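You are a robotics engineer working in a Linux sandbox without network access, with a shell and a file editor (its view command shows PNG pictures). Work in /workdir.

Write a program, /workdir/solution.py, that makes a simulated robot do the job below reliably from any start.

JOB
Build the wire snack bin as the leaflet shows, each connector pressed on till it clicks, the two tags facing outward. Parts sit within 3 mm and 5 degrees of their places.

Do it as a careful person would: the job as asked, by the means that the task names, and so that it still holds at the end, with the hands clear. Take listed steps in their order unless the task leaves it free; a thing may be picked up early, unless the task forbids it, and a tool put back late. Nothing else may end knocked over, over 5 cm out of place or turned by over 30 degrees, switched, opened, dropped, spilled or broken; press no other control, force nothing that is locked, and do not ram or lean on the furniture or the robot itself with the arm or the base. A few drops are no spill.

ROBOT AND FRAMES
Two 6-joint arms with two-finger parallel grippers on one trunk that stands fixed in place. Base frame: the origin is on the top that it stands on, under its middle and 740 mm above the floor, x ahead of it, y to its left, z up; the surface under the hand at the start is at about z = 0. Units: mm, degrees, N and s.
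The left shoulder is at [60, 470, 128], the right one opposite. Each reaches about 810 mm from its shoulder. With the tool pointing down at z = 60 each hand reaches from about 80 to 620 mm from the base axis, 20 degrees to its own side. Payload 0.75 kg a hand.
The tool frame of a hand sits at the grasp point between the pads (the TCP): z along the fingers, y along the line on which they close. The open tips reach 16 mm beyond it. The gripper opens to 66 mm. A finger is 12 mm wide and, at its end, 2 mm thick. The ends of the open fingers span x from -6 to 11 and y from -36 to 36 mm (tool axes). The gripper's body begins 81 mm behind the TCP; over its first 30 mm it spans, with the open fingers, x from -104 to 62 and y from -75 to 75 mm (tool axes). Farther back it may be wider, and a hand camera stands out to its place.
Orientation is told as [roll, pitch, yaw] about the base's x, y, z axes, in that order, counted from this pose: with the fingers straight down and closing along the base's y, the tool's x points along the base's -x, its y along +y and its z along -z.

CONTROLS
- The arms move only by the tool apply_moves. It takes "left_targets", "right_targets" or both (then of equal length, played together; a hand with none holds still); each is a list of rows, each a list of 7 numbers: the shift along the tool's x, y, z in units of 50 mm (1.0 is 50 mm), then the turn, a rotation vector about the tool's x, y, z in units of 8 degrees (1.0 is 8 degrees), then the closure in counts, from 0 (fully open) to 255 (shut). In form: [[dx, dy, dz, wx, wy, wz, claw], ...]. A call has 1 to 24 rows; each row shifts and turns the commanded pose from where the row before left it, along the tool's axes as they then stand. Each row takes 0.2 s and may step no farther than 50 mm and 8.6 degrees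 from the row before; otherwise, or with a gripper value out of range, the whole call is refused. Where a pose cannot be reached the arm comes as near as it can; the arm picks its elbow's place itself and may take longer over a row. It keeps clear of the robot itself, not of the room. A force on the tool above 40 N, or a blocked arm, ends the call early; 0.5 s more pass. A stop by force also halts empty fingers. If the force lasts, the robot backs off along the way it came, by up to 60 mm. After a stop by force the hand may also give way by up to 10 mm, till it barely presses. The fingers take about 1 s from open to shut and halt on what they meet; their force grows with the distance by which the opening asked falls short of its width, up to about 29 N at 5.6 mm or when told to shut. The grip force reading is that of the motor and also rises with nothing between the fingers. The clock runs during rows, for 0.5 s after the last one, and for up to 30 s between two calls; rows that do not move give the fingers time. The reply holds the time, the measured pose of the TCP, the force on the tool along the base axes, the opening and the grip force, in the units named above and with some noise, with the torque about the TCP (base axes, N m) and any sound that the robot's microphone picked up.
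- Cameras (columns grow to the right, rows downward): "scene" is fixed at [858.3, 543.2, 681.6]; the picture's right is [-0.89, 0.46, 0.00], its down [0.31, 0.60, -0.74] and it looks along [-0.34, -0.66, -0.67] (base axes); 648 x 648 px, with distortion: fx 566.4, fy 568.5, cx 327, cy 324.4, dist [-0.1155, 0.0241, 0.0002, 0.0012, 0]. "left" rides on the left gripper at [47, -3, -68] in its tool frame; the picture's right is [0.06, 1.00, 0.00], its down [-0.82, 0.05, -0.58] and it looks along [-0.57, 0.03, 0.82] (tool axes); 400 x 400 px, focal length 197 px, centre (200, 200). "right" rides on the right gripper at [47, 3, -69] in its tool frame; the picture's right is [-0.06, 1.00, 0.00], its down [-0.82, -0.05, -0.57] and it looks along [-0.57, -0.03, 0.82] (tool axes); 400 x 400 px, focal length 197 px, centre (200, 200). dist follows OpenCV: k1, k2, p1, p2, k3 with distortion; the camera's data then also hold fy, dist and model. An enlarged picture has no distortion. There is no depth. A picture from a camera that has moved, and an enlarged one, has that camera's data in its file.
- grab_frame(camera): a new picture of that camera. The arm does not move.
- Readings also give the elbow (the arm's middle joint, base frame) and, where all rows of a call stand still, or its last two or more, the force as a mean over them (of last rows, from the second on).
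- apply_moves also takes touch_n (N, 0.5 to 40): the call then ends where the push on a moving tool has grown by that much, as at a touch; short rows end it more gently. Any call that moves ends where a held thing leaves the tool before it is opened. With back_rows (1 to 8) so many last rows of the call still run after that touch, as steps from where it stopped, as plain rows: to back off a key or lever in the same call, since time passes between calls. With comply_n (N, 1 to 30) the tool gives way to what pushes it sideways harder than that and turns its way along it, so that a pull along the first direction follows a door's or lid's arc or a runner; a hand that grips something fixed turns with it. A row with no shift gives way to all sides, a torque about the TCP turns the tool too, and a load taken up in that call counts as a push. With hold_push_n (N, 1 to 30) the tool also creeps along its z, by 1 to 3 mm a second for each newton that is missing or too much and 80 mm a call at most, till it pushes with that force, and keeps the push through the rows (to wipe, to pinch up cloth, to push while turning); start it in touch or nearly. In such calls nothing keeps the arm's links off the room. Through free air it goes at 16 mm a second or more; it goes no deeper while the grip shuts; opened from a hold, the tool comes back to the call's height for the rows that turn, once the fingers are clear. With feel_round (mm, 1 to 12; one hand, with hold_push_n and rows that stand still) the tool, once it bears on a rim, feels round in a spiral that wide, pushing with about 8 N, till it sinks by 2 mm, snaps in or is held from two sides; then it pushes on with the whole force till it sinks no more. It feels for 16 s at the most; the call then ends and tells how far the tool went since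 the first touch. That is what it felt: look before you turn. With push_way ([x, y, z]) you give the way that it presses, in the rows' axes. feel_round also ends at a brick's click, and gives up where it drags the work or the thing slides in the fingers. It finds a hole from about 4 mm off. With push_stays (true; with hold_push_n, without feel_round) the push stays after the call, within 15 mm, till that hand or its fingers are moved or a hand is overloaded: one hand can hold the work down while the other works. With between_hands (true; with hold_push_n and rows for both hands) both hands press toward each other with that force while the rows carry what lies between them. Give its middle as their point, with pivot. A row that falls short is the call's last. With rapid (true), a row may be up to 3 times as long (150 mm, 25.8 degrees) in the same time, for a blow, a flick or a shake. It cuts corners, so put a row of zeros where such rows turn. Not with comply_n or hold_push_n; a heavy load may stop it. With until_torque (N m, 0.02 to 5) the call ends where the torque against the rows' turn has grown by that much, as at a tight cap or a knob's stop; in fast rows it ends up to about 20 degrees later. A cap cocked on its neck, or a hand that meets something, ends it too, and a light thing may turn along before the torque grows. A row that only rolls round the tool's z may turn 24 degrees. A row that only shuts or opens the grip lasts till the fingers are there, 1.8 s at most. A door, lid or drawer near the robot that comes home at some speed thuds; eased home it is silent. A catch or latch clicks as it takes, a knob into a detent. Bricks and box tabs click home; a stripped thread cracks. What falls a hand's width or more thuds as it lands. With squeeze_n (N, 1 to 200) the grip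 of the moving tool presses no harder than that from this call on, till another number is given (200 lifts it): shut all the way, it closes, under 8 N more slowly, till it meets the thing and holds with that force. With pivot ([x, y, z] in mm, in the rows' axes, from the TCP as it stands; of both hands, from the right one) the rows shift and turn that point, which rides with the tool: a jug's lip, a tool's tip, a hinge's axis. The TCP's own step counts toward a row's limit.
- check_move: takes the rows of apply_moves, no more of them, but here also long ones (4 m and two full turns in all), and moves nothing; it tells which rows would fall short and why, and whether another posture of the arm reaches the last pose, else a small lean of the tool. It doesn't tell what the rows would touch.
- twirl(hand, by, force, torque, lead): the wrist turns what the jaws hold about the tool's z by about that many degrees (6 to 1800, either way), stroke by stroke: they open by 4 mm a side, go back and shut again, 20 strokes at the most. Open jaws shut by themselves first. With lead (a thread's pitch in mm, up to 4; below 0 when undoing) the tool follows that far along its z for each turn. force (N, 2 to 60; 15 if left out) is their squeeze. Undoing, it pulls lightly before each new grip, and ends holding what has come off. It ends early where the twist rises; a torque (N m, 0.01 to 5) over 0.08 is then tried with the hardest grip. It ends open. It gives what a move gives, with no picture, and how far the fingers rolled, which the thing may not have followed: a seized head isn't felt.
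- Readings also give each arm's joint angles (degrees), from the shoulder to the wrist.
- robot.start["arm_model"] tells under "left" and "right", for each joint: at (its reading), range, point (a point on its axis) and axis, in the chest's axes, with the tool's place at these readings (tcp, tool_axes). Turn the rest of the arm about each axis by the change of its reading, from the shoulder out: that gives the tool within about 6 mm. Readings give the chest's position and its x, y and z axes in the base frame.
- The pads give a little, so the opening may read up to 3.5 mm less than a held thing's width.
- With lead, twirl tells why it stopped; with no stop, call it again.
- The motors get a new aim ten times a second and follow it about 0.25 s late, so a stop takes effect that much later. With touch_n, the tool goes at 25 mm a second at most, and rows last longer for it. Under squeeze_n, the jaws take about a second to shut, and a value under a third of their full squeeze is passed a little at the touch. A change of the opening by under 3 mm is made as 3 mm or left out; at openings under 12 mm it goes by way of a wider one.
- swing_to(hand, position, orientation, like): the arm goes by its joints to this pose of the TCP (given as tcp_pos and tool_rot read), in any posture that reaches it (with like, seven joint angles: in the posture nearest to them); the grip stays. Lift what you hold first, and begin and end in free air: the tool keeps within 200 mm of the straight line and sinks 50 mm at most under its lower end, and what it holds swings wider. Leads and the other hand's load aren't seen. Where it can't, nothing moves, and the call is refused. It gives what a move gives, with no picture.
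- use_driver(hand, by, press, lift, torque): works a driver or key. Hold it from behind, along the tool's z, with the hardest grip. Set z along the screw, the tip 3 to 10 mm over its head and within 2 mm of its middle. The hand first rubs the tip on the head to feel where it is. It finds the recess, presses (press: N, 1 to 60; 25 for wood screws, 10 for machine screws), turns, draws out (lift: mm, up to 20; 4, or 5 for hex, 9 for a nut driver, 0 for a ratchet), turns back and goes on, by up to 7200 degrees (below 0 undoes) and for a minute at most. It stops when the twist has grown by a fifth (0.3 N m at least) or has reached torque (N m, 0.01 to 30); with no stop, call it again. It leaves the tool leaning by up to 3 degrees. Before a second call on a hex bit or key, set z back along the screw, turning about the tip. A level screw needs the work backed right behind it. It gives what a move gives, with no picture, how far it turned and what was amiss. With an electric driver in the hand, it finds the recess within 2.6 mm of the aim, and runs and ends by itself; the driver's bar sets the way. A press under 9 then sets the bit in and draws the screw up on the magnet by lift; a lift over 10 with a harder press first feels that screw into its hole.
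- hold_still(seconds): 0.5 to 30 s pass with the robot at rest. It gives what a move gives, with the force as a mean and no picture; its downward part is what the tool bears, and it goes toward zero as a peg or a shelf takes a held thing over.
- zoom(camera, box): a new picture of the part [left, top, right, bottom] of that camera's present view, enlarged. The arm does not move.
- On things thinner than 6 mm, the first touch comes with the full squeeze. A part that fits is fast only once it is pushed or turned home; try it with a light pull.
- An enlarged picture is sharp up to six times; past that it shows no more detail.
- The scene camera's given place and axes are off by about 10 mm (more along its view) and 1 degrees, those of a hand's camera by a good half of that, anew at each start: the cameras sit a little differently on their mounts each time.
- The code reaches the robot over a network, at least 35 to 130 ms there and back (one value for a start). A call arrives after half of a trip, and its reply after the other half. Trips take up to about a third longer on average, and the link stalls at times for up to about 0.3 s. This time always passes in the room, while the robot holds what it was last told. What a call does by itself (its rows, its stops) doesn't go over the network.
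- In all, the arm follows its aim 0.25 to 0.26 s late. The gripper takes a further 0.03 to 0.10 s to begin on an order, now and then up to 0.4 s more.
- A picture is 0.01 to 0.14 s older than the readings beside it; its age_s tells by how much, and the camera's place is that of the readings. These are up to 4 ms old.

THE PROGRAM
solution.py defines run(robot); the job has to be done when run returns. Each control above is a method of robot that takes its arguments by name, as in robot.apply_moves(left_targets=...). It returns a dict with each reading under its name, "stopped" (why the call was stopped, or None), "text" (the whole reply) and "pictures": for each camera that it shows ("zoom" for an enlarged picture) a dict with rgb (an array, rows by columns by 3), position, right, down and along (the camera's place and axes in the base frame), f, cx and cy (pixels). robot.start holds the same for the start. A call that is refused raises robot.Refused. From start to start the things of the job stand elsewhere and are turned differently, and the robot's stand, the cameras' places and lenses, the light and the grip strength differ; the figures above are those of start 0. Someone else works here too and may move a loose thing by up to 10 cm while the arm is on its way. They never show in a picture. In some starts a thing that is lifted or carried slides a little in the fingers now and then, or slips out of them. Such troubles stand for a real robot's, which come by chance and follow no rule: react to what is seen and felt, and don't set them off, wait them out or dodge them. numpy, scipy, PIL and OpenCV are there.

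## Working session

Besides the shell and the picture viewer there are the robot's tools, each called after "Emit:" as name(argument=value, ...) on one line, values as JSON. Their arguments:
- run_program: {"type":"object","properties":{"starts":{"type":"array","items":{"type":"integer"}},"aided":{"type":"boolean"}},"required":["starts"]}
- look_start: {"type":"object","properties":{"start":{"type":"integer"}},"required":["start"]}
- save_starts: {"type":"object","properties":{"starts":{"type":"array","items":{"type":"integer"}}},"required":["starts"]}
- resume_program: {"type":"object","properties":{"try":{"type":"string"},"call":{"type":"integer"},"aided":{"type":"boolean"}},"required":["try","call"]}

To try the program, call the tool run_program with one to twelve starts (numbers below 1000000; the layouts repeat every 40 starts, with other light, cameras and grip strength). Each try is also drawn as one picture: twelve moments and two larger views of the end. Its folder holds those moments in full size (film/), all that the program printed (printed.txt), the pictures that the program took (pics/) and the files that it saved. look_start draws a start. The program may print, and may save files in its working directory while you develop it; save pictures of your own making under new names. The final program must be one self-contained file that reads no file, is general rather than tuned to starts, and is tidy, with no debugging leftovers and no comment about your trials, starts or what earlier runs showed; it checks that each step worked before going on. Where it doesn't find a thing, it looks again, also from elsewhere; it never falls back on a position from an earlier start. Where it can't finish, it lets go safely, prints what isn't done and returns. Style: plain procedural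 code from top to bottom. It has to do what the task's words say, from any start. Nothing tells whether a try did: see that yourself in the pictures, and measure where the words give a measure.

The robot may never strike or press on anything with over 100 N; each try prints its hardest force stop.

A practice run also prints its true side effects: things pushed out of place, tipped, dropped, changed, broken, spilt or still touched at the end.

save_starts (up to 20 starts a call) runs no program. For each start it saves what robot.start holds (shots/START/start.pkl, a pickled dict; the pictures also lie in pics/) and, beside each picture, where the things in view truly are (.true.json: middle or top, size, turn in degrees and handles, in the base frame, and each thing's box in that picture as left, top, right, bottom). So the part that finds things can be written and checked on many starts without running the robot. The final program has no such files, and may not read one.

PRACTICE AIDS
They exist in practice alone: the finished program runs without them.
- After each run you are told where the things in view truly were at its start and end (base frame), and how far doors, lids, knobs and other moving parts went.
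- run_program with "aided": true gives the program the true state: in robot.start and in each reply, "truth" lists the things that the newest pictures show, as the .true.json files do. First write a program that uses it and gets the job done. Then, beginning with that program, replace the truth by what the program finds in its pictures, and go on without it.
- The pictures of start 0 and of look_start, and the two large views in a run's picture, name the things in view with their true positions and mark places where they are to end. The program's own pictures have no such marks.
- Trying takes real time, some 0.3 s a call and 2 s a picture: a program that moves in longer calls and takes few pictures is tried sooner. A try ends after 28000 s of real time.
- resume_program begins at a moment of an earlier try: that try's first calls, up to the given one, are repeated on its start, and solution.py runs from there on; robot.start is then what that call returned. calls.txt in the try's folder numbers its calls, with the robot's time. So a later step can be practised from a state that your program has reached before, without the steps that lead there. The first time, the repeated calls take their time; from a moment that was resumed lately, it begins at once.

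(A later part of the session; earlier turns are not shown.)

```bash
cd /workdir; cat src/a_geom.py src/b_parts.py src/c_arm.py
```

```text
"""Builds the wire snack bin: seven grids into the floor, six connectors on top, two tags on the front.

Lengths are in mm, angles in degrees, poses are 4 x 4 matrices in the base frame.
"""
import itertools
import math
from types import SimpleNamespace

import cv2
import numpy as np
from scipy.optimize import least_squares
from scipy.sparse import coo_matrix
from scipy.sparse.csgraph import dijkstra
from scipy.spatial.distance import cdist
from scipy.spatial.transform import Rotation

# ------------------------------------------------------------------ poses

EX, EY, EZ = np.eye(3)
ORIGIN = np.zeros(3)
TOOL_DOWN = np.diag([-1.0, 1.0, -1.0])
TO_RADIANS = np.array([1, 1, 1, math.pi / 180, math.pi / 180, math.pi / 180])


def length(v):
    return np.linalg.norm(v, axis=-1)


def unit(v):
    v = np.asarray(v, float)
    return v / np.maximum(length(v), 1e-9)[..., None]


def about(axis, degrees):
    """Rotation about axis 0, 1 or 2; several angles give several matrices."""
    angle = np.radians(degrees)
    R = np.zeros(np.shape(angle) + (3, 3))
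    i, j = (axis + 1) % 3, (axis + 2) % 3
    R[..., axis, axis] = 1
    R[..., i, i] = R[..., j, j] = np.cos(angle)
    R[..., j, i] = np.sin(angle)
    R[..., i, j] = -R[..., j, i]
    return R


def turn(vector):
    """Rotation matrix of a rotation vector in radians."""
    return cv2.Rodrigues(np.array(vector, float))[0]


def turn_vector(R):
    return Rotation.from_matrix(R).as_rotvec()


def pose(R=np.eye(3), p=ORIGIN):
    T = np.zeros(np.broadcast_shapes(np.shape(R)[:-2], np.shape(p)[:-1]) + (4, 4))
    T[..., :3, :3], T[..., :3, 3], T[..., 3, 3] = R, p, 1
    return T


def shift(x=0.0, y=0.0, z=0.0):
    return pose(p=(x, y, z))


def spin(axis, degrees):
    return pose(about(axis, degrees))


def inverse(T):
    R = np.swapaxes(T[..., :3, :3], -1, -2)
    return pose(R, -(R @ T[..., :3, 3:])[..., 0])


def carry(T, points):
    """Points moved by a pose, or by each of several poses."""
    moved = np.asarray(points, float) @ np.swapaxes(T[..., :3, :3], -1, -2)
    return moved + (T[..., None, :3, 3] if np.ndim(points) > 1 else T[..., :3, 3])


def nudge(step):
    """Pose of a step: shift in mm, then rotation vector in radians."""
    return pose(turn(step[3:]), step[:3])


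def step_of(T):
    return np.concatenate([T[..., :3, 3], turn_vector(T[..., :3, :3])], axis=-1)


def apart(A, B):
    """Distance and angle between two poses."""
    step = step_of(inverse(A) @ B)
    return length(step[..., :3]), np.degrees(length(step[..., 3:]))


def blend(A, B, share):
    step = turn_vector(A[:3, :3].T @ B[:3, :3])
    return pose(A[:3, :3] @ turn(step * share), A[:3, 3] + share * (B[:3, 3] - A[:3, 3]))


def bearing(v):
    return np.degrees(np.arctan2(v[..., 1], v[..., 0]))


def tool_pose(p, heading, tilt):
    """Fingers at p, pointing down and by `tilt` toward `heading`."""
    return pose(about(2, heading) @ about(1, -np.asarray(tilt)) @ TOOL_DOWN, p)


def every(*values):
    """All combinations of the given values, one array for each."""
    return [axis.ravel() for axis in np.meshgrid(*values, indexing="ij")]


# ------------------------------------------------------------------ the arms' build

SIDES = ("left", "right")
SIGN = {"left": -1.0, "right": 1.0}
SHOULDER = {"left": np.array([60.0, 470.0, 128.2]), "right": np.array([60.0, -470.0, 128.2])}
UPPER_ARM = np.array([60.0, 0.0, 300.0])
FOREARM, HAND = 300.0, 199.7
JOINT_LOW = np.array([-120.0, -70.0, 30.0, -130.0, 14.0, -168.0])
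JOINT_HIGH = np.array([120.0, 65.0, 150.0, 130.0, 120.0, 168.0])


def chain(side, q):
    """Tool pose, and a point and the axis of each joint, at the joint angles q."""
    s = SIGN[side]
    waist = about(2, s * q[..., 0])
    elbow = SHOULDER[side] + waist @ about(1, q[..., 1]) @ UPPER_ARM
    forearm = waist @ about(1, q[..., 1] + q[..., 2])
    wrist = elbow + FOREARM * forearm[..., 2]
    rolled = forearm @ about(2, s * q[..., 3])
    R = rolled @ about(1, q[..., 4]) @ about(2, s * q[..., 5])
    shoulder = np.broadcast_to(SHOULDER[side], elbow.shape)
    points = np.stack([shoulder, shoulder, elbow, wrist, wrist, wrist], axis=-2)
    axes = np.stack([s * waist[..., 2], waist[..., 1], waist[..., 1], s * forearm[..., 2], rolled[..., 1],
                     s * R[..., 2]], axis=-2)
    return pose(R, wrist + HAND * R[..., 2]), points, axes


def forward(side, q):
    return chain(side, q)[0]


def jacobian(side, q):
    """Motion of the TCP (base axes; mm, radians) for a radian of each joint."""
    T, points, axes = chain(side, q)
    return np.vstack([np.cross(axes, T[:3, 3] - points).T, axes.T])


def joints_for(side, T, like=None):
    """Joint angles for a tool pose, elbow up; NaN where it is too far."""
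    s = SIGN[side]
    w = T[..., :3, 3] - HAND * T[..., :3, 2] - SHOULDER[side]
    upper = length(UPPER_ARM)
    cosine = (length(w) ** 2 - upper ** 2 - FOREARM ** 2) / (2 * upper * FOREARM)
    bend, kink = np.arccos(np.where(np.abs(cosine) > 1, np.nan, cosine)), math.atan2(UPPER_ARM[0], UPPER_ARM[2])
    lean = np.arctan2(length(w[..., :2]), w[..., 2]) - np.arctan2(FOREARM * np.sin(bend), upper + FOREARM * cosine)
    waist, shoulder, elbow = bearing(w), np.degrees(lean - kink), np.degrees(bend + kink)
    M = np.swapaxes(about(2, waist) @ about(1, shoulder + elbow), -1, -2) @ T[..., :3, :3]
    pitch = np.degrees(np.arccos(np.clip(M[..., 2, 2], -1, 1)))
    q = np.stack([s * waist, shoulder, elbow, s * bearing(M[..., 2]), pitch,
                  s * bearing(M[..., 2, :] * [-1, 1, 1])], axis=-1)
    if like is not None:
        q[..., 3::2] += 360 * np.round((like[3::2] - q[..., 3::2]) / 360)
    return q


def posture_cost(q):
    """Infinite beyond the joints' working range; high near its ends and with the arm stretched out."""
    room_left = np.minimum(q - JOINT_LOW, JOINT_HIGH - q)
    cost = (np.maximum(1 - room_left / [20, 20, 30, 40, 25, 25], 0) ** 2) @ [1, 1, 4, 1, 2, 1]
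    return np.where((room_left > 0).all(axis=-1), cost + np.abs(q[..., 5]) / 400, np.inf)


def finger_balls():
    """One finger as balls (x, y, z, radius), y counted from its pad."""
    balls = []
    for z in (14.5, 11, 7, 2, -4, -11, -19, -28, -39, -52, -67):
        back = 16 - z
        inner, outer = 0.096 * back, np.interp(back, (0, 46, 71), (2, 21, 26))
        radius = max((outer - inner) / 2, 1.4)
        low, high = -min(6 + 0.38 * back, 34) + radius, min(6 + 0.31 * back, 29) - radius
        count = math.ceil((high - low) / max(4.5, 1.3 * radius)) + 1
        balls += [(x, inner + radius, z, radius) for x in np.linspace(low, high, count)]
    return np.array(balls)


FINGER = finger_balls()
PALM = np.array([(x, y, -94, 15.5) for x in (-23, -3, 17) for y in np.linspace(-63, 63, 7)]
                + [(-10, 0, -125, 35), (-10, 0, -160, 35), (-95, 0, -122, 33), (-55, 0, -110, 20),
                   (50, 0, -88, 16), (36, 0, -100, 14)])


def hand_balls(opening):
    finger = FINGER + [0, opening / 2, 0, 0]
    return np.vstack([finger, finger * [1, -1, 1, 1], PALM])


def moved_balls(T, balls):
    centres = carry(T, balls[..., :3])
    return np.concatenate([centres, np.broadcast_to(balls[..., 3:], centres.shape[:-1] + (1,))], axis=-1)


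def arm_balls(side, q, hand):
    """The whole arm as balls: first those of `hand` (tool frame), then forearm and upper arm."""
    T, points, _ = chain(side, q)
    shoulder, elbow, wrist = points[..., 1:2, :], points[..., 2:3, :], points[..., 3:4, :]
    shares = np.linspace(0, 1, 7, endpoint=False)[:, None]
    links = np.concatenate([wrist + shares * (elbow - wrist), elbow + shares * (shoulder - elbow)], axis=-2)
    radii = np.broadcast_to(np.linspace(40, 54, 14)[:, None], links.shape[:-1] + (1,))
    return np.concatenate([moved_balls(T, hand), np.concatenate([links, radii], axis=-1)], axis=-2)

# ------------------------------------------------------------------ the things on the table
# A shape has solids (to keep clear of), wires (dark lines: two ends and a radius), marks (points on
# wires and edges that pictures are matched to) and balls (its bulk while it is carried).

AT, ALONG, FACE_A, FACE_B, RADIUS, OUTLINE = slice(0, 3), slice(3, 6), slice(6, 9), slice(9, 12), 12, 13
BOARD_TOP = 9.0
FEET = [(x, y) for x in (-125.0, 0.0, 125.0) for y in (-62.5, 62.5)]


def solid(centre, half, is_round=False, opaque=True, R=np.eye(3)):
    return SimpleNamespace(pose=pose(R, centre), half=np.array(half, float), is_round=is_round, opaque=opaque)


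def moved_wires(T, wires):
    return np.hstack([carry(T, wires[:, :3]), carry(T, wires[:, 3:6]), wires[:, 6:]])


def moved_marks(T, marks):
    turned = (marks[:, 3:12].reshape(-1, 3) @ T[:3, :3].T).reshape(-1, 9)
    return np.hstack([carry(T, marks[:, AT]), turned, marks[:, 12:]])


def wire_marks(wires):
    shares = [(cell + part) / 5 for cell in range(5) for part in (0.27, 0.5, 0.73)]
    return [[*(w[:3] + share * (w[3:6] - w[:3])), *unit(w[3:6] - w[:3]), *[0] * 6, w[6], 0]
            for w in wires for share in shares]


def box_marks(box, spacing, outline=False):
    marks = []
    for axis, a, b in itertools.product(range(3), (-1, 1), (-1, 1)):
        along, first, second = np.roll(np.eye(3), -axis, axis=0)
        count = math.ceil(2 * box.half[axis] / spacing)
        for share in (np.arange(count) + 0.5) * 2 / count - 1:
            point = box.pose[:3, 3] + box.half * (share * along + a * first + b * second)
            marks.append([*point, *along, *(a * first), *(b * second), 0, outline])
    return marks


def connector_marks():
    marks = []
    for angle in np.arange(0, 360, 7.5):
        out, around, _ = about(2, angle).T
        marks.append([*(17.7 * out + 9.7 * EZ), *around, *EZ, *out, 0, 0])
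        if 20 < angle % 90 < 70:
            marks.append([*(18 * out - 10 * EZ), *around, *-EZ, *out, 0, 0])
        marks += [[*(18 * out + z * EZ), *EZ, *about(2, angle - 3.75)[:, 0], *about(2, angle + 3.75)[:, 0], 0, 1]
                  for z in (-7, -3.5, 0, 3.5, 7)]
        if angle % 90 == 0:
            marks += [[*(17.85 * out + y * around + z * EZ), *EZ, *out, *out, 0, 0]
                      for y in (-2.3, 2.3) for z in (-4, -2, 0, 2, 3.5)]
            marks += [[*(18 * out + y * around + 5 * EZ), *around, *out, *out, 0, 0] for y in (-0.8, 0.8)]
            marks += [[*(r * out + y * around - 10 * EZ), *out, *-EZ, *-EZ, 0, 0] for y in (-2.6, 2.6) for r in (6, 9, 12, 15)]
    return marks


def shape(solids, wires=np.zeros((0, 7)), marks=(), balls=(), alike=(np.eye(4),)):
    """`alike` lists the turns that leave the shape as it is."""
    return SimpleNamespace(solids=solids, wires=wires, marks=np.array(wire_marks(wires) + list(marks), float),
                           balls=np.array(balls, float), alike=np.array(alike))


def make_shapes():
    lines = np.linspace(-56, 56, 6)
    grid = np.array([[*ends, 2 if abs(at) > 50 else 1] for at in lines
                     for ends in ((at, 0, -56, at, 0, 56), (-56, 0, at, 56, 0, at))], float)
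    fine = np.linspace(-56, 56, 21)
    grid_balls = [(x, 0, z, 2) for i, x in enumerate(fine) for k, z in enumerate(fine)
                  if i % 20 == 0 or k % 20 == 0 or i % 4 == k % 4 == 0]
    floor = np.vstack([moved_wires(pose(about(0, 90), (x, 0, 2)), grid) for x in (-62.5, 62.5)])
    leaning = pose(about(1, -30.5), (0, 0, 1))
    panels = np.array([(0, y, low, 0, y, low + 130, 0.4) for y in np.linspace(-202, 202, 5) for low in (7, 137)]
                      + [(0, y, z, 0, y + 202, z, 0.4) for y in (-202, 0) for z in (7, 137, 267)], float)
    board = solid((0, 0, BOARD_TOP / 2), (128, 88.5, BOARD_TOP / 2))
    fins = [solid((-98, y, 27.5), (2, 26.5, 18.5)) for y in (-45, 45)]
    rack = solid((0, 0, BOARD_TOP / 2), (139.5, 75, BOARD_TOP / 2))
    tag = [solid((0, 0, 15.5), (22, 5.5, 5.5)), solid((0, -4, -5.5), (22, 1.5, 15.5)), solid((0, 4, 2), (22, 1.5, 8))]
    tag_balls = [(x, y, z, 1.5) for x in np.linspace(-20.5, 20.5, 7)
                 for y, low in ((-4, -19.5), (4, -4.5)) for z in np.linspace(low, 19.5, 6)]
    rim = [(*about(2, angle)[:2, 0] * 15, z, 3) for angle in range(0, 360, 20) for z in (-7, 0, 7)]
    return {
        "grid": shape([solid(ORIGIN, (58, 2, 58), opaque=False)], grid, balls=grid_balls,
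                      alike=[spin(1, a) @ spin(2, b) for a in (0, 90, 180, 270) for b in (0, 180)]),
        "floor": shape([solid((0, 0, 2), (121, 58, 2), opaque=False)]
                       + [solid((x, y, 10), (18, 18, 10), is_round=True) for x, y in FEET], floor,
                       balls=[(x, y, 19, 18) for x in np.linspace(-125, 125, 11) for y in (-62.5, -21, 21, 62.5)]),
        "connector": shape([solid(ORIGIN, (18, 18, 10), is_round=True)], marks=connector_marks(),
                           balls=rim + [(0, 0, 0, 10)], alike=spin(2, (0, 90, 180, 270))),
        "tag": shape(tag, marks=[mark for box in tag for mark in box_marks(box, 4, True)], balls=tag_balls),
        "rack": shape([rack] + [solid((0, y, 19), (135, 7, 10)) for y in (-56, 56)], marks=box_marks(rack, 25, True)),
        "board": shape([board] + fins, marks=box_marks(board, 16, True) + [mark for fin in fins for mark in box_marks(fin, 9)
                                                             if mark[2] > BOARD_TOP + 1]),
        "leaflet": shape([solid(carry(leaning, (-25, 0, 148)), (25, 211, 150), R=leaning[:3, :3]),
                          solid((-135, 0, 55), (60, 211, 55))], moved_wires(leaning, panels)),
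    }


SHAPES = make_shapes()
LETTERING = solid((0, -5.5, -5.5), (18, 0.2, 4))
RACK_SLOTS = np.array([pose(about(2, 90), (37.0 * place, 0, 67)) for place in range(-3, 4)])
PARTS = ("grid", "connector", "tag")


def new_seat(stage, kind, place, word=None):
    return SimpleNamespace(stage=stage, kind=kind, place=place, word=word)


# The seats by the leaflet's steps. Their places are in the floor's frame, the front toward -y.
WORDS = ("sweet", "salty")
SEATS = ([new_seat(2, "grid", shift(x, 62.5, 63)) for x in (-62.5, 62.5)]
         + [new_seat(3, "grid", shift(x, 0, 63) @ spin(2, 90)) for x in (0, -125, 125)]
         + [new_seat(4, "grid", shift(x, -62.5, 63)) for x in (-62.5, 62.5)]
         + [new_seat(5, "connector", shift(x, y, 116)) for x, y in FEET]
         + [new_seat(6, "tag", shift(x, -62.5, 111), word) for x, word in zip((-62.5, 62.5), WORDS)])


def new_thing(kind, T, word=None, base=None):
    """`base` is the thing that it is fitted to and moves with, `word` is what a tag says."""
    return SimpleNamespace(kind=kind, shape=SHAPES[kind], pose=T, word=word, base=base, seat=None, clicked=False, presses=0)


def things_of(room, kind):
    return [thing for thing in room.things if thing.kind == kind]


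def missing(room, kind):
    return len(things_of(room, kind)) < sum(seat.kind == kind for seat in SEATS)


def part_on(room, seat):
    return next((thing for thing in room.things if thing.seat is seat), None)


def holder_of(room, thing):
    return next((arm for arm in room.arms.values() if arm.held is thing), None)


def move_thing(room, thing, T):
    change = T @ inverse(thing.pose)
    for part in room.things:
        if part.base is thing:
            part.pose = change @ part.pose
    thing.pose = T


def others(room, *things):
    return [thing for thing in room.things if all(thing is not left_out for left_out in things)]


def forget(room, thing):
    """Notes that a part has to be looked for."""
    log("FORGET", thing.kind, brief(thing.pose))
    room.things = others(room, thing)
    room.lost_at.append(thing.pose[:3, 3] * [1, 1, 0])


def solids_of(things, opaque_only=False):
    """The robot's post and the things' solids as arrays: poses, half sizes, roundness."""
    listed = [(thing.pose @ s.pose, s.half, s.is_round) for thing in things for s in thing.shape.solids
              if s.opaque or not opaque_only]
    return [np.array(column) for column in zip((shift(z=900), (30, 30, 900), True), *listed)]


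def gaps(solids, balls, plenty=60.0, table=True):
    """The gap between each ball and the nearest solid or the table."""
    flat = balls.reshape(-1, 4)
    gap = np.minimum(flat[:, 2] - flat[:, 3], plenty) if table else np.full(len(flat), float(plenty))
    reach = cdist(solids[0][:, :3, 3], flat[:, :3]) - flat[:, 3]
    for T, half, is_round, away in zip(*solids, reach):
        near = np.flatnonzero(away < np.linalg.norm(half) + gap)
        if len(near):
            local = np.abs((flat[near, :3] - T[:3, 3]) @ T[:3, :3])
            if is_round:
                local[:, 0], local[:, 1] = length(local[:, :2]), 0
            beyond = local - half
            distance = length(np.maximum(beyond, 0)) + np.minimum(beyond.max(axis=1), 0)
            gap[near] = np.minimum(gap[near], distance - flat[near, 3])
    return gap.reshape(balls.shape[:-1])

# ------------------------------------------------------------------ moving the arms
# arm.q holds the true joint angles (reading plus calibrated offset), arm.aim the angles commanded.

STIFFNESS = np.radians([130.0, 250.0, 230.0, 70.0, 70.0, 70.0])  # N m for a degree
FULL_OPENING = 66.0


class Setback(Exception):
    """A step did not work; the text says what was amiss."""


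def read_pose(reply, side):
    turned = Rotation.from_euler("xyz", reply[side + "_tool_rot"], degrees=True)
    return pose(turned.as_matrix() @ TOOL_DOWN, reply[side + "_tcp_pos"])


def camera_pose(picture):
    u, _, vt = np.linalg.svd(np.array([picture["right"], picture["down"], picture["along"]], float).T)
    return pose(u @ vt, picture["position"])


def new_arm(start, side):
    tool = read_pose(start, side)
    mount = inverse(tool) @ camera_pose(start["pictures"][side])
    read = joints_for(side, tool, np.delete(start[side + "_joint angles"], 2))
    return SimpleNamespace(side=side, offset=np.zeros(6), q=read, tool=tool, aim=read, slack=np.zeros(6),
                           told_mount=mount, mount=mount, opening=FULL_OPENING, width=FULL_OPENING,
                           force=np.zeros(3), held=None, grip=None)


def take_in(room, reply):
    """Notes a reply's readings; what a hand holds goes with it."""
    for side, arm in room.arms.items():
        like = np.delete(reply[side + "_joint angles"], 2)
        read = joints_for(side, read_pose(reply, side), like)
        if not np.abs(read - like).max() < 3:
            read = like
        arm.q = read + arm.offset
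        arm.tool = forward(side, arm.q)
        arm.width = reply[side + "_gripper_width"]
        arm.force = np.array(reply.get(side + "_mean force", reply[side + "_ft_force"]))
        if arm.held is not None:
            arm.held.pose = arm.tool @ arm.grip
    room.clicks += any(sound in reply["text"].lower() for sound in ("snap", "click"))


def give(side, q):
    """How far each joint sags under the arm's weight, and how far friction lets it lag, in degrees."""
    sag = 0.0028 * np.linalg.norm((chain(side, q)[1][3] - SHOULDER[side])[:2])
    return np.array([0, sag, 0.45, 0, 0, 0]), np.array([0.15, 0.25 + 0.5 * sag, 0.27, 0.1, 0.15, 0.12])


def aim_for(arm, q, slack):
    sag, lag = give(arm.side, q)
    return q - arm.offset - sag + slack * lag


def strain(arm):
    """The part of the command that neither sag nor friction accounts for."""
    return arm.aim - aim_for(arm, arm.q, arm.slack)


def resync(room, arm):
    """Makes the robot's commanded pose and ours the same again, where the arm now stands."""
    arm.aim, arm.slack = aim_for(arm, arm.q, 0), np.zeros(6)
    T = forward(arm.side, arm.aim)
    angles = Rotation.from_matrix(T[:3, :3] @ TOOL_DOWN).as_euler("xyz", degrees=True)
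    try:
        take_in(room, room.robot.swing_to(hand=arm.side, position=T[:3, 3].tolist(), orientation=angles.tolist(),
                                          like=np.insert(arm.aim, 2, 0).tolist()))
    except room.robot.Refused:
        arm.aim = arm.q - arm.offset


def play(room, arm, aims, rest=1):
    """Sends the command through a list of joint angles, then lets `rest` rows pass."""
    claw = float(round(255 * (1 - arm.opening / FULL_OPENING)))
    rows, before, start = [], arm.q, arm.aim
    for aim in aims:
        line = forward(arm.side, np.linspace(arm.aim, aim, 13))
        far, wide = apart(line[:-1], line[1:])
        count = math.ceil(max(12 * far.max() / 40, 12 * wide.max() / 8, np.abs(aim - arm.aim).max() / 9, 0.5))
        line = forward(arm.side, np.linspace(arm.aim, aim, count + 1))
        steps = step_of(inverse(line[:-1]) @ line[1:]) / TO_RADIANS / [50, 50, 50, 8, 8, 8]
        rows += [step + [claw] for step in steps.tolist()]
        arm.aim = aim
    rows += [[0.0] * 6 + [claw]] * rest
    for first in range(0, len(rows), 24):
        reply = room.robot.apply_moves(**{arm.side + "_targets": rows[first:first + 24]})
        take_in(room, reply)
        if reply["stopped"]:
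            resync(room, arm)
            raise Setback(f"the {arm.side} arm was stopped: {reply['stopped']}")
    taken_up = (arm.aim - start) - (arm.q - before)
    arm.slack = np.clip(arm.slack + taken_up / give(arm.side, arm.q)[1], -1, 1)


def follow(room, arm, path, keep=1.0, rest=1):
    """Leads the arm through true joint angles, making up for sag and friction.
    With keep = 1 the error that is left over from the last move is made up for as well."""
    extra, slack, last, aims = keep * strain(arm), arm.slack, arm.q, []
    for q in path:
        way = q - last
        slack = slack + (np.sign(way) - slack) * np.minimum(np.abs(way) / 0.08, np.where(np.abs(way) > 1, 1, 0.75))
        aims.append(aim_for(arm, q, slack) + extra)
        last = q
    before = arm.q
    play(room, arm, aims, rest)
    arm.slack = np.where(np.abs(arm.q - before) > 0.5, slack, arm.slack)


def line_to(arm, T):
    """Joint angles along the straight line from the tool's pose to T."""
    far, wide = apart(arm.tool, T)
    count = math.ceil(max(far / 20, wide / 6, 0.5))
    path = [joints_for(arm.side, blend(arm.tool, T, (i + 1) / count), arm.q) for i in range(count)]
    if np.isnan(path).any():
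        raise Setback(f"the {arm.side} arm cannot reach that far")
    return path


def glide(room, arm, T, rest=1):
    path = line_to(arm, T)
    follow(room, arm, path, keep=1.0 if len(path) < 3 else 0.0, rest=rest)


def miss(arm, T, point):
    """From where the tool-frame `point` is to where it would be with the tool at T."""
    return carry(T, point) - carry(arm.tool, point)


def settle(room, arm, T, way, point=(0, 0, 0), across=0.6, along=2.0, tries=7):
    """Corrects the pose till the tool-frame `point` is within `across` mm of the line through its goal."""
    for _ in range(tries):
        off = miss(arm, T, point)
        if np.linalg.norm(np.cross(off, way)) < across and abs(off @ way) < along and apart(arm.tool, T)[1] < 0.6:
            return
        glide(room, arm, T)


def stretch(arm, since):
    """How far (base axes, mm) the command has run ahead of the tool since the strain was `since`."""
    return jacobian(arm.side, arm.q)[:3] @ np.radians(strain(arm) - since)


def ease_to(room, arm, T, way, point=(0, 0, 0), step=3.0, near=0.7, limit=9.0):
    """Goes to T along `way` in short, corrected steps, till it is there or held up; gives the mm still to go."""
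    free = strain(arm)
    for _ in range(int(miss(arm, T, point) @ way / step) + 9):
        left = miss(arm, T, point) @ way
        if left < near or np.linalg.norm(stretch(arm, free)) > limit:
            break
        glide(room, arm, shift(*(-way * max(left - step, 0))) @ T)
    return miss(arm, T, point) @ way


def relax(room, arm):
    """Takes the push off whatever the tool bears on."""
    play(room, arm, [aim_for(arm, arm.q, 0)])
    arm.slack = np.zeros(6)


def push(room, arm, T, force):
    """One step toward pushing with `force` (base axes, N), the tool turned as in T."""
    J = jacobian(arm.side, arm.q)
    lacking = force + arm.force
    lacking *= min(1.0, 5.0 / max(np.linalg.norm(lacking), 1e-6))
    twist = np.concatenate([np.zeros(3), turn_vector(T[:3, :3] @ arm.tool[:3, :3].T)])
    change = J[:3].T @ lacking / 1000 / STIFFNESS + 0.7 * np.degrees(np.linalg.solve(J, twist))
    play(room, arm, [arm.aim + change], rest=2)


def set_fingers(room, arm, opening):
    rows = 2 + math.ceil(abs(opening - arm.width) / 13)
    arm.opening = opening
    play(room, arm, [], rest=rows)
```

```bash
cd /workdir; cat src/d_see.py src/e_path.py
```

```text
# ------------------------------------------------------------------ pictures

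WORK_MIDDLE, WORK_HALF = np.array([480.0, 30.0, 0.0]), np.array([260.0, 540.0])  # the table within reach
TURNS = 12  # directions in which lines are looked for
DARK = math.log(55 + 12)  # a wire does not show against anything darker
RESTING = (15, 15, 0.6, 0.2, 0.2, 8)  # doubt (mm, degrees) about the pose of a thing that stands on the table
IN_RACK, LOOSE = (2, 2, 1, 2, 1, 1), (8, 8, 8, 6, 6, 6)


def eye_of(room, camera):
    return room.scene_pose if camera == "scene" else room.arms[camera].tool @ room.arms[camera].mount


def new_view(room, camera, picture):
    """A picture with its camera's true pose, and the robot as it stood in it."""
    rgb = cv2.GaussianBlur(picture["rgb"].astype(np.float32), (0, 0), 0.7)
    T = eye_of(room, camera)
    robot = np.vstack([robot_balls(arm) for arm in room.arms.values()])
    robot = robot[length(robot[:, :3] - T[:3, 3]) > robot[:, 3] + 8]
    view = SimpleNamespace(camera=camera, rgb=rgb, logs=np.log(rgb + 12), gray=np.log(rgb.mean(axis=2) + 12),
                           taken_at=T, pose=T, doubt=np.array([1, 1, 1, 0.1, 0.1, 0.1]) * (2 if camera == "scene" else 1), f=picture["f"],
                           centre=np.array([picture["cx"], picture["cy"]]) - 0.5, size=len(rgb), robot=robot, maps={})
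    if camera not in room.white:
        room.white[camera] = table_colour(view)
    view.white = room.white[camera]
    return view


def look(room, camera, middle, half):
    """An enlarged picture of what lies within `half` mm of a point."""
    lens = room.lenses[camera]
    local = carry(inverse(eye_of(room, camera)), middle)
    slope = local[:2] / max(local[2], 1)
    size, bend = len(lens["rgb"]), 1 + lens.get("dist", [0])[0] * min(slope @ slope, 1)
    reach = round(np.clip(lens["f"] * half * (1 + slope @ slope) / length(local), size / 12 + 0.5, size / 2 - 1))
    x, y = np.clip([lens["cx"], lens["cy"]] + lens["f"] * slope * bend, reach, size - reach).round().astype(int).tolist()
    reply = room.robot.zoom(camera=camera, box=[x - reach, y - reach, x + reach, y + reach])
    return new_view(room, camera, reply["pictures"]["zoom"])


def table_colour(view):
    """The colour in which this camera shows the white table."""
    pixels = np.stack(np.meshgrid(*[np.linspace(2, view.size - 3, 50)] * 2), axis=-1)
    on_table = (np.abs(spot_at(view, pixels, 0) - WORK_MIDDLE)[..., :2] < 0.8 * WORK_HALF).all(axis=-1)
    colours = sample(view.rgb, pixels)[on_table | (on_table.sum() < 50)]
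    return np.median(colours[colours.min(axis=1) >= np.percentile(colours.min(axis=1), 55)], axis=0)


def project(view, points):
    """Pixels of base-frame points, and how many pixels a mm spans there."""
    local = carry(inverse(view.pose), points)
    scale = view.f / np.maximum(local[..., 2], 1.0)
    return view.centre + local[..., :2] * scale[..., None], scale


def sample(image, pixels):
    return cv2.remap(image, pixels.astype(np.float32), None, cv2.INTER_LINEAR, borderMode=cv2.BORDER_REPLICATE)


def depths(solids, eye, rays, shrink=0.0):
    """How far along each ray from the eye each solid begins; infinite where the ray misses it."""
    poses, halves, is_round = solids
    halves = halves[:, None] - shrink
    start, ray = carry(inverse(poses), eye)[:, None], rays @ poses[:, :3, :3] + 1e-9
    near, far = (-np.sign(ray) * halves - start) / ray, (np.sign(ray) * halves - start) / ray
    start, ray = start[is_round, :, :2], ray[is_round, :, :2]
    a, b = (ray ** 2).sum(-1), (ray * start).sum(-1)
    root = np.sqrt(np.maximum(b * b - a * ((start ** 2).sum(-1) - halves[is_round, :, 0] ** 2), 0))
    near[is_round, :, :2], far[is_round, :, :2] = ((-b - root) / a)[..., None], ((-b + root) / a)[..., None]
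    near = np.maximum(np.maximum(near[..., 0], near[..., 1]), np.maximum(near[..., 2], 0))
    return np.where(near + 1e-3 < np.minimum(np.minimum(far[..., 0], far[..., 1]), far[..., 2]), near, np.inf)


def free_sight(eye, rays, solids, balls):
    """How far the eye sees along each ray before a solid or a ball is in the way."""
    to_ball = balls[:, :3] - eye
    ahead = to_ball @ rays.T
    grazed = (ahead > 0) & ((to_ball ** 2).sum(-1)[:, None] - ahead ** 2 < (balls[:, 3:] + 1.5) ** 2)
    return np.minimum(depths(solids, eye, rays, 0.6).min(axis=0), np.where(grazed, ahead, np.inf).min(axis=0))


def in_sight(eye, points, solids, balls):
    return free_sight(eye, unit(points - eye), solids, balls) > length(points - eye) - 1.5


def rays_through(view, pixels):
    local = np.concatenate([(pixels - view.centre) / view.f, np.ones(pixels.shape[:-1] + (1,))], axis=-1)
    return unit(local) @ view.pose[:3, :3].T


def spot_at(view, pixels, height):
    """Where the rays through the pixels come down to that height."""
    rays = rays_through(view, pixels)
    return view.pose[:3, 3] + rays * ((height - view.pose[2, 3]) / np.minimum(rays[..., 2], -1e-3))[..., None]


def facing(eye, marks):
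    """Which marks face the eye; marks of an outline count only where they are one."""
    toward = unit(eye[..., None, :] - marks[:, AT])
    a, b = (marks[:, FACE_A] * toward).sum(-1), (marks[:, FACE_B] * toward).sum(-1)
    flat = (marks[:, FACE_A] == marks[:, FACE_B]).all(axis=1)
    edge = np.where(marks[:, OUTLINE] > 0, a * b < 0, np.maximum(a, b) > np.where(flat, 0.3, 0.05))
    return (edge | (marks[:, RADIUS] > 0)) & (np.abs((marks[:, ALONG] * toward).sum(-1)) < 0.95)


def visible(view, marks, solids):
    pixels, _ = project(view, marks[:, AT])
    eye = view.pose[:3, 3]
    shown = facing(eye, marks) & (pixels > 4).all(axis=1) & (pixels < view.size - 5).all(axis=1)
    shown &= (marks[:, AT] - eye) @ view.pose[:3, 2] > 25
    if shown.any():
        shown[shown] = in_sight(eye, marks[shown, AT], solids, view.robot)
    return shown


def wire_picture(view, wires):
    """For each pixel that a wire covers, how many pixels a mm spans on the nearest one."""
    stops = wires[:, None, :3] + np.linspace(0, 1, 6)[:, None] * (wires[:, None, 3:6] - wires[:, None, :3])
    pieces = np.stack([stops[:, :-1], stops[:, 1:]], axis=2).reshape(-1, 2, 3)
    ends, scale = project(view, pieces)
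    aside = unit(ends[:, 1] - ends[:, 0])[:, None, ::-1] * [1, -1] * (np.repeat(wires[:, 6], 5)[:, None] * scale)[..., None]
    corners = np.concatenate([ends + aside, (ends - aside)[:, ::-1]], axis=1)
    shown = (scale.max(axis=1) < view.f / 20) & (corners.max(axis=1) > 0).all(axis=1) & (corners.min(axis=1) < view.size).all(axis=1)
    picture = np.zeros((view.size, view.size), np.float32)
    for piece in sorted(np.flatnonzero(shown), key=lambda piece: scale[piece, 0]):
        cv2.fillConvexPoly(picture, (16 * corners[piece]).astype(np.int32), float(scale[piece].mean()), shift=4)
    return picture


def lines_at(view, marks):
    """The marks in a picture: pixels, pixels for a mm, directions along, directions across (outward at an edge)."""
    pixels, scale = project(view, marks[:, AT])
    along = unit(project(view, marks[:, AT] + marks[:, ALONG])[0] - pixels)
    across = along[:, ::-1] * [1, -1]
    outward = project(view, marks[:, AT] + marks[:, FACE_A] + marks[:, FACE_B])[0] - pixels
    return pixels, scale, along, across * np.where((across * outward).sum(1) < 0, -1, 1)[:, None]


def open_sides(view, marks, wires, reach):
    """On which sides a mark could show: no other wire is in front of it or within the reach of the search, and
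    beside a wire it is light enough. An edge minds only the wires in front."""
    pixels, scale, _, across = lines_at(view, marks)
    away = (marks[:, RADIUS] * scale + 1.6)[:, None] + np.outer(0.6 * reach * scale, np.linspace(0, 1, 5))
    spots = np.round(pixels[:, None] + np.multiply.outer([-1, 1], away[..., None] * across[:, None])).reshape(-1, 5, 2)
    covered, light = (sample(image, spots).reshape(2, -1, 5).max(axis=2) for image in (wires, view.gray))
    in_front = sample(wires, np.round(pixels[None]))[0] * (view.f / scale - 14) < view.f
    return np.where(marks[:, RADIUS] > 0, (covered == 0) & (light > DARK) & in_front, (covered <= 0.97 * scale).all(axis=0))


def tint(view, word):
    """How much each pixel has the colour of that tag; above 0.5 it is the tag's."""
    if word not in view.maps:
        red, green, blue = np.moveaxis(view.rgb / view.white, 2, 0)
        if word == "sweet":
            strength = (red + blue - 2 * green) / (0.3 + 0.7 * red) / 0.4
        else:
            strength = 0.5 + ((green - blue) / (0.6 + 0.4 * green) - 0.25) / 0.16
        view.maps[word] = np.clip(strength, 0, 1).astype(np.float32)
    return view.maps[word]


def measure(view, marks, sides, reach, word):
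    """Looks across each mark for its wire or edge. Gives the pixels found, the directions across and which count."""
    pixels, scale, along, across = lines_at(view, marks)
    shares = np.linspace(-1, 1, 25)
    span = np.maximum(reach * scale, 1.5)[:, None]
    gap = np.maximum(np.maximum(0.2 * scale, 0.8)[:, None], span / 12)

    def rise(image, offset):
        line = pixels[:, None] + across[:, None] * (span * shares + offset)[..., None]
        beside, step = (along * np.maximum(0.6 * scale, 1)[:, None])[:, None], (across * gap)[:, None]
        return sum(sample(image, line + k * beside + step) - sample(image, line + k * beside - step)
                   for k in (-1, 0, 1)) / 3

    if word:
        strength = np.maximum(-rise(tint(view, word), 0), 0) / 3
    else:
        half = np.maximum(marks[:, RADIUS] * scale, 1.0)[:, None]
        flanks = np.maximum([-rise(view.gray, -half), rise(view.gray, half)], 0)
        dark = np.sqrt(np.where(sides[..., None], flanks, flanks[::-1]).prod(axis=0))
        strength = np.where(marks[:, RADIUS, None] > 0, dark, length(rise(view.logs, 0)) / 1.7)
    best = np.argmax(np.sqrt(strength) * np.exp(-0.4 * shares ** 2), axis=1)
    rows, peak = np.arange(len(best)), np.clip(best, 1, len(shares) - 2)
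    for _ in range(3):
        peak = np.clip(peak + np.argmax([strength[rows, peak + k] for k in (-1, 0, 1)], axis=0) - 1, 1, len(shares) - 2)
    before, top, after = (strength[rows, peak + k] for k in (-1, 0, 1))
    fraction = np.clip(0.5 * (before - after) / np.minimum(before - 2 * top + after, -1e-9), -1, 1)
    found = pixels + across * span * (shares[peak] + fraction / 12)[:, None]
    return found, across, (top > 0.045) & (top >= before) & (top >= after)


def marks_of(room, thing, apart_from=()):
    """The marks of a thing and of the grids fitted to it, in its own frame."""
    parts = [part for part in others(room, *apart_from) if part.base is thing and part.kind == "grid"]
    return np.vstack([thing.shape.marks] + [moved_marks(inverse(thing.pose) @ part.pose, part.shape.marks)
                                            for part in parts])


def observe(room, views, things, marks, reach):
    """What each view shows of each thing's marks."""
    scene = others(room, *things) + list(things)
    solids = solids_of(scene, opaque_only=True)
    wires = np.vstack([moved_wires(thing.pose, thing.shape.wires) for thing in scene])
    sightings = []
    for v, view in enumerate(views):
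        covered = wire_picture(view, wires)
        for t, thing in enumerate(things):
            placed = moved_marks(thing.pose, marks[t])
            shown = np.flatnonzero(visible(view, placed, solids))
            sides = open_sides(view, placed[shown], covered, reach) if len(shown) else np.zeros((2, 0), bool)
            shown, sides = shown[sides.any(axis=0)], sides[:, sides.any(axis=0)]
            if len(shown):
                found, across, counts = measure(view, placed[shown], sides, reach, thing.word)
                sightings.append(SimpleNamespace(view=v, thing=t, points=marks[t][shown, AT], found=found,
                                                 across=across, counts=counts))
    return sightings


def fit(room, views, things, doubts, reaches=(4, 2, 1)):
    """Moves the things, and the cameras as far as their poses are in doubt, till the marks lie on what the
    views show. The first camera counts the most. Gives for each thing how many marks show and which share fits."""
    marks = [marks_of(room, thing, things) for thing in things]
    doubts = [*doubts, 0.2 * views[0].doubt] + [view.doubt for view in views[1:]]
    stiffness = ((np.array(doubts) * TO_RADIANS) ** -2).ravel()
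    first_poses = [thing.pose for thing in things]
    steps = np.array([np.zeros(6)] * len(things) + [step_of(inverse(view.taken_at) @ view.pose) for view in views])
    for reach in reaches:
        sightings = observe(room, views, things, marks, reach)
        for _ in range(4):
            H, b = np.diag(stiffness), -stiffness * steps.ravel()
            for seen in sightings:
                view, M = views[seen.view], inverse(views[seen.view].pose) @ things[seen.thing].pose
                local = carry(M, seen.points)
                scale = view.f / local[:, 2]
                error = ((seen.found - view.centre - local[:, :2] * scale[:, None]) * seen.across).sum(1)
                pull = np.c_[seen.across, -(seen.across * local[:, :2]).sum(1) / local[:, 2]] * scale[:, None]
                own = pull @ M[:3, :3]
                J = np.c_[own, np.cross(seen.points, own), -pull, -np.cross(local, pull)]
                weight = seen.counts / (1 + (error / np.maximum(0.45 * reach * scale, 0.6)) ** 2) ** 2
                weight /= np.maximum(0.4, 0.3 * scale) ** 2
                at = np.r_[6 * seen.thing + np.arange(6), 6 * (len(things) + seen.view) + np.arange(6)]
                H[np.ix_(at, at)] += J.T @ (J * weight[:, None])
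                b[at] += J.T @ (weight * error)
                seen.fits = seen.counts & (np.abs(error) < np.maximum(0.55 * scale, 0.7))
            steps += np.linalg.solve(H, b).reshape(-1, 6)
            for t, thing in sorted(enumerate(things), key=lambda pair: pair[1].base is not None):
                move_thing(room, thing, first_poses[t] @ nudge(steps[t]))
            for view, step in zip(views, steps[len(things):]):
                view.pose = view.taken_at @ nudge(step)
    fits = [np.concatenate([[]] + [seen.fits for seen in sightings if seen.thing == t]) for t in range(len(things))]
    return [(len(each), each.sum() / max(len(each), 1)) for each in fits]


# ------------------------------------------------------------------ searching a picture


def line_maps(view, wires, scale):
    """For each direction, how strongly a dark wire (or else an edge) runs through or near each pixel."""
    key = (wires, round(2 * math.log2(scale)))
    if key not in view.maps:
        blur = max((1.2 if wires else 0.7) * scale, 0.6)
        image = cv2.GaussianBlur(view.gray if wires else view.logs, (0, 0), blur)
        orders = ((2, 0), (1, 1), (0, 2)) if wires else ((1, 0), (0, 1))
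        slopes = [cv2.Sobel(image, cv2.CV_32F, *order) for order in orders]
        power = []
        for angle in np.arange(TURNS) * math.pi / TURNS:
            x, y = -math.sin(angle), math.cos(angle)
            if wires:
                power.append((x * x * slopes[0] + 2 * x * y * slopes[1] + y * y * slopes[2]) * (blur ** 2 + 1) / 0.5)
            else:
                power.append(np.sqrt(cv2.transform((x * slopes[0] + y * slopes[1]) ** 2, np.ones((1, 3))))
                             * math.hypot(blur, 1) / 1.6)
        maps = []
        for k in range(TURNS):
            lines = np.clip(power[k] - np.abs(power[k - TURNS // 2]), 0, 1)
            lines = cv2.GaussianBlur(lines, (0, 0), max(scale, 0.7))
            maps.append((lines - 0.7 * cv2.blur(lines, (int(20 * scale) | 1,) * 2)).astype(np.float16))
        view.maps[key] = np.pad(np.array(maps)[:, 1:-1, 1:-1], ((0, 0), (1, 1), (1, 1)))
    return view.maps[key]


def map_cells(view, points, directions):
    """Direction, row and column under which the maps list lines through the points."""
    pixels, _ = project(view, points)
    ways = np.round(bearing(project(view, points + directions)[0] - pixels) * TURNS / 180).astype(int) % TURNS
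    columns, rows = np.moveaxis(np.clip(np.round(pixels), 0, view.size - 1).astype(int), -1, 0)
    return ways, rows, columns


def line_strength(view, maps, points, directions):
    return maps[map_cells(view, points, directions)].astype(np.float32)


def best_pose(room, views, thing, poses):
    """The one among nearby poses at which the thing's marks meet the most lines."""
    solids, marks = solids_of(others(room, thing), opaque_only=True), thing.shape.marks
    total = np.zeros(len(poses))
    for view in views:
        eye = view.pose[:3, 3]
        shown = facing(carry(inverse(poses), eye), marks) & in_sight(eye, carry(thing.pose, marks[:, AT]), solids, view.robot)
        maps = line_maps(view, thing.kind == "grid", project(view, thing.pose[:3, 3])[1])
        directions = marks[:, ALONG] @ np.swapaxes(poses[:, :3, :3], 1, 2)
        total += (line_strength(view, maps, carry(poses, marks[:, AT]), directions) * shown).sum(axis=1)
    return poses[np.argmax(total)]


def align(room, views, thing, reach=9.0):
    """Slides each picture till the thing's marks meet the most lines."""
    marks = moved_marks(thing.pose, marks_of(room, thing))
    x, y = every(*[np.arange(-reach, reach + 0.1, 0.75)] * 2)
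    for view in views:
        shown = marks[visible(view, marks, solids_of(room.things, opaque_only=True))]
        slides, total = np.c_[x, y] @ view.pose[:3, :2].T, np.zeros(len(x))
        for wires in set(shown[:, RADIUS] > 0):
            some = shown[(shown[:, RADIUS] > 0) == wires]
            maps = line_maps(view, wires, np.median(project(view, some[:, AT])[1]))
            total += line_strength(view, maps, some[:, AT] - slides[:, None], some[:, ALONG]).sum(axis=1)
        view.pose = pose(p=slides[np.argmax((total + 1) * (1 - 0.012 * np.hypot(x, y)))]) @ view.pose


def locate(room, views, thing, doubt=RESTING):
    """Finds a thing that is a few millimetres from where it is thought to be, in the first camera's frame."""
    align(room, views, thing)
    return fit(room, views, [thing], [doubt], (3, 2, 1.2))[0]


def sweep(view, marks, stances, middle, half, step, count, mask=None):
    """Slides the marks, in each of the given stances, over a part of the table; gives the best poses.
    With a mask, only poses count whose middle shows within it."""
    cells = np.ceil(np.array(half) / step).astype(int)
    pad = math.ceil(length(marks[:, AT]).max() / step) + 1
    x, y = (middle[i] + step * np.arange(-cells[i] - pad, cells[i] + pad + 1) for i in range(2))
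    table = np.stack([*np.meshgrid(x, y, indexing="ij"), np.zeros((len(x), len(y)))], axis=-1)
    scale = project(view, np.array([middle[0], middle[1], 0]))[1]
    layers, scores, spots = {}, [], table[pad:-pad, pad:-pad]
    for stance in stances:
        placed = moved_marks(stance, marks)
        placed = placed[facing(view.pose[:3, 3] - [middle[0], middle[1], 0], placed)]
        heights = np.round(placed[:, 2] / step).astype(int)
        ways = np.round(placed[:, ALONG] * np.where(placed[:, ALONG] @ [1, 0.01, 3] < 0, -4, 4)[:, None]).astype(int)
        total = np.zeros(2 * cells + 1, np.float32)
        for (i, k), height, way, radius in zip(np.round(placed[:, :2] / step).astype(int) + pad, heights, ways,
                                               placed[:, RADIUS]):
            key = (bool(radius > 0), height, *way)
            if key not in layers:
                layers[key] = line_strength(view, line_maps(view, key[0], scale), table + height * step * EZ, way / 4)
            total += layers[key][i:i + total.shape[0], k:k + total.shape[1]]
        if mask is not None:
            total *= sample(mask, project(view, spots + stance[:3, 3])[0])
        scores.append(total / max(len(placed), 1))
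    scores, found = np.array(scores), []
    for _ in range(count):
        stance, i, k = np.unravel_index(np.argmax(scores), scores.shape)
        found.append(shift(*spots[i, k]) @ stances[stance])
        scores[:, length(spots - spots[i, k]) < 8 * step] = -1
    return found

# ------------------------------------------------------------------ ways through the air


def other_arm(room, arm):
    return room.arms["left" if arm.side == "right" else "right"]


def bulk(arm):
    """The hand and what it holds, as balls in the tool frame."""
    if arm.held is None:
        return hand_balls(max(arm.width, arm.opening))
    return np.vstack([hand_balls(arm.width), moved_balls(arm.grip, arm.held.shape.balls)])


def robot_balls(arm):
    return arm_balls(arm.side, arm.q, hand_balls(arm.width))


def gap_between(balls, theirs):
    """The gap between each of the balls and the nearest of `theirs`."""
    gap = (cdist(balls.reshape(-1, 4)[:, :3], theirs[:, :3]) - theirs[:, 3]).min(axis=1)
    return gap.reshape(balls.shape[:-1]) - balls[..., 3]


def clearance(room, arm, q, hand, leave_out=(), with_other_arm=True):
    """The least gap between the arm, at each of the joint angles q, and everything else."""
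    balls = arm_balls(arm.side, q, hand)
    gap = gaps(solids_of(others(room, arm.held, *leave_out)), balls)
    if with_other_arm:
        gap = np.minimum(gap, gap_between(balls, robot_balls(other_arm(room, arm))))
    return gap.min(axis=-1)


def lifted(side, q):
    """q itself and postures above it or nearer to the shoulder, to be passed on the way."""
    T = forward(side, q)
    inward = unit((SHOULDER[side] - T[:3, 3]) * [1, 1, 0])
    steps = [up * EZ + back * inward for up, back in ((50, 0), (40, 60), (130, 0), (130, 80))]
    options = np.vstack([joints_for(side, pose(p=steps) @ T, q), q + np.outer([15, 32], [0, -1, 0.3, 0, 0, 0])])
    return [q] + list(options[np.isfinite(posture_cost(options))])


def spare_room(room, arm, route, hand):
    """By how much the route keeps the distance that is asked of it, and its least gap."""
    path = [route[0]]
    for a, b in zip(route, route[1:]):
        path += list(np.linspace(a, b, 2 + int(np.abs(b - a) @ [10, 10, 8, 4, 4, 2.5] / 14))[1:])
    path = np.array(path)
    gap = clearance(room, arm, path, hand)
    gone = np.r_[0, np.cumsum(length(np.diff(forward(arm.side, path)[:, :3, 3], axis=0)))]
    asked = np.minimum(np.minimum(gap[0] + 0.2 * gone, gap[-1] + 0.2 * (gone[-1] - gone)) - 3, room.margin)
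    return (gap - asked).min(), gap.min() - min(gap[0], gap[-1], 12)


def travel(room, arm, goal, opening=0.0):
    """Takes the arm to the joint angles `goal`, clear of everything; it arrives with the fingers that far open."""
    arm.opening = min(arm.opening, opening)
    hand, start = bulk(arm), arm.q
    if np.isnan(goal).any() or clearance(room, arm, goal, hand) < -1.5:
        raise Setback(f"there is no room for the {arm.side} arm")
    routes = [[start, a, b, goal] for a in lifted(arm.side, start) for b in lifted(arm.side, goal)]
    routes.sort(key=lambda route: (np.abs(np.diff(route, axis=0)) @ [1, 1, 1, 0.2, 0.2, 0.1]).sum())
    for _ in range(120):
        route = routes[room.chance.integers(len(routes))][:4]
        share = room.chance.uniform(0.1, 0.9, 6)
        detour = route[1] + share * (route[2] - route[1]) + room.chance.normal(0, [12, 12, 12, 25, 20, 30])
        routes.append([start, route[1], np.clip(detour, JOINT_LOW, JOINT_HIGH), route[-1 if len(route) < 4 else 2], goal])
    best = (-10.0, None)
    for route in routes:
        spare, least = spare_room(room, arm, route, hand)
        if spare > best[0] and least > -3.5:
            best = (spare, route)
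        if best[0] >= 0:
            break
    if best[1] is None:
        raise Setback(f"there is no free way for the {arm.side} arm")
    route = [q for q, before in zip(best[1][1:], best[1]) if np.abs(q - before).max() > 1e-6]
    log("travel", arm.side, len(route), "spare", best[0], "goal", goal, brief(forward(arm.side, goal)))
    follow(room, arm, route, keep=0)
    if arm.opening < opening and arm.held is None:
        set_fingers(room, arm, opening)


def camera_at(point, heading, slant, roll, distance):
    """A camera that looks at the point from that distance, `slant` from straight down."""
    R = about(2, heading) @ about(1, -np.asarray(slant)) @ np.array([-EY, -EX, -EZ]).T @ about(2, roll)
    return pose(R @ about(0, -12), point - R[..., 2] * np.asarray(distance)[..., None])


def viewpoints(room, arm, point, near, far, count=900):
    """Joint angles, in free air and well away from the other arm, from which the hand's camera faces the point."""
    heading, slant, roll, distance = room.chance.uniform([-100, 10, -130, near], [100, 68, 130, far], (count, 4)).T
    eyes = camera_at(point, bearing(point - SHOULDER[arm.side]) + heading, slant, roll, distance)
    q, hand = joints_for(arm.side, eyes @ inverse(arm.mount)), hand_balls(FULL_OPENING)
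    q = q[posture_cost(q) < 1.5][:300]
    if len(q):
        aloof = gap_between(arm_balls(arm.side, q, hand), robot_balls(other_arm(room, arm))).min(axis=1) > 80
        q = q[aloof & (clearance(room, arm, q, hand, with_other_arm=False) > room.margin + 5)]
    return q


def park(room, arm):
    """Takes the arm to its own side, from where its camera sees the middle of the table."""
    place = np.array([350, -500 * SIGN[arm.side], 290])
    goal = joints_for(arm.side, tool_pose(place, 68 * SIGN[arm.side], 40))
    if np.abs(arm.q - goal).max() > 4:
        travel(room, arm, goal, FULL_OPENING)
```

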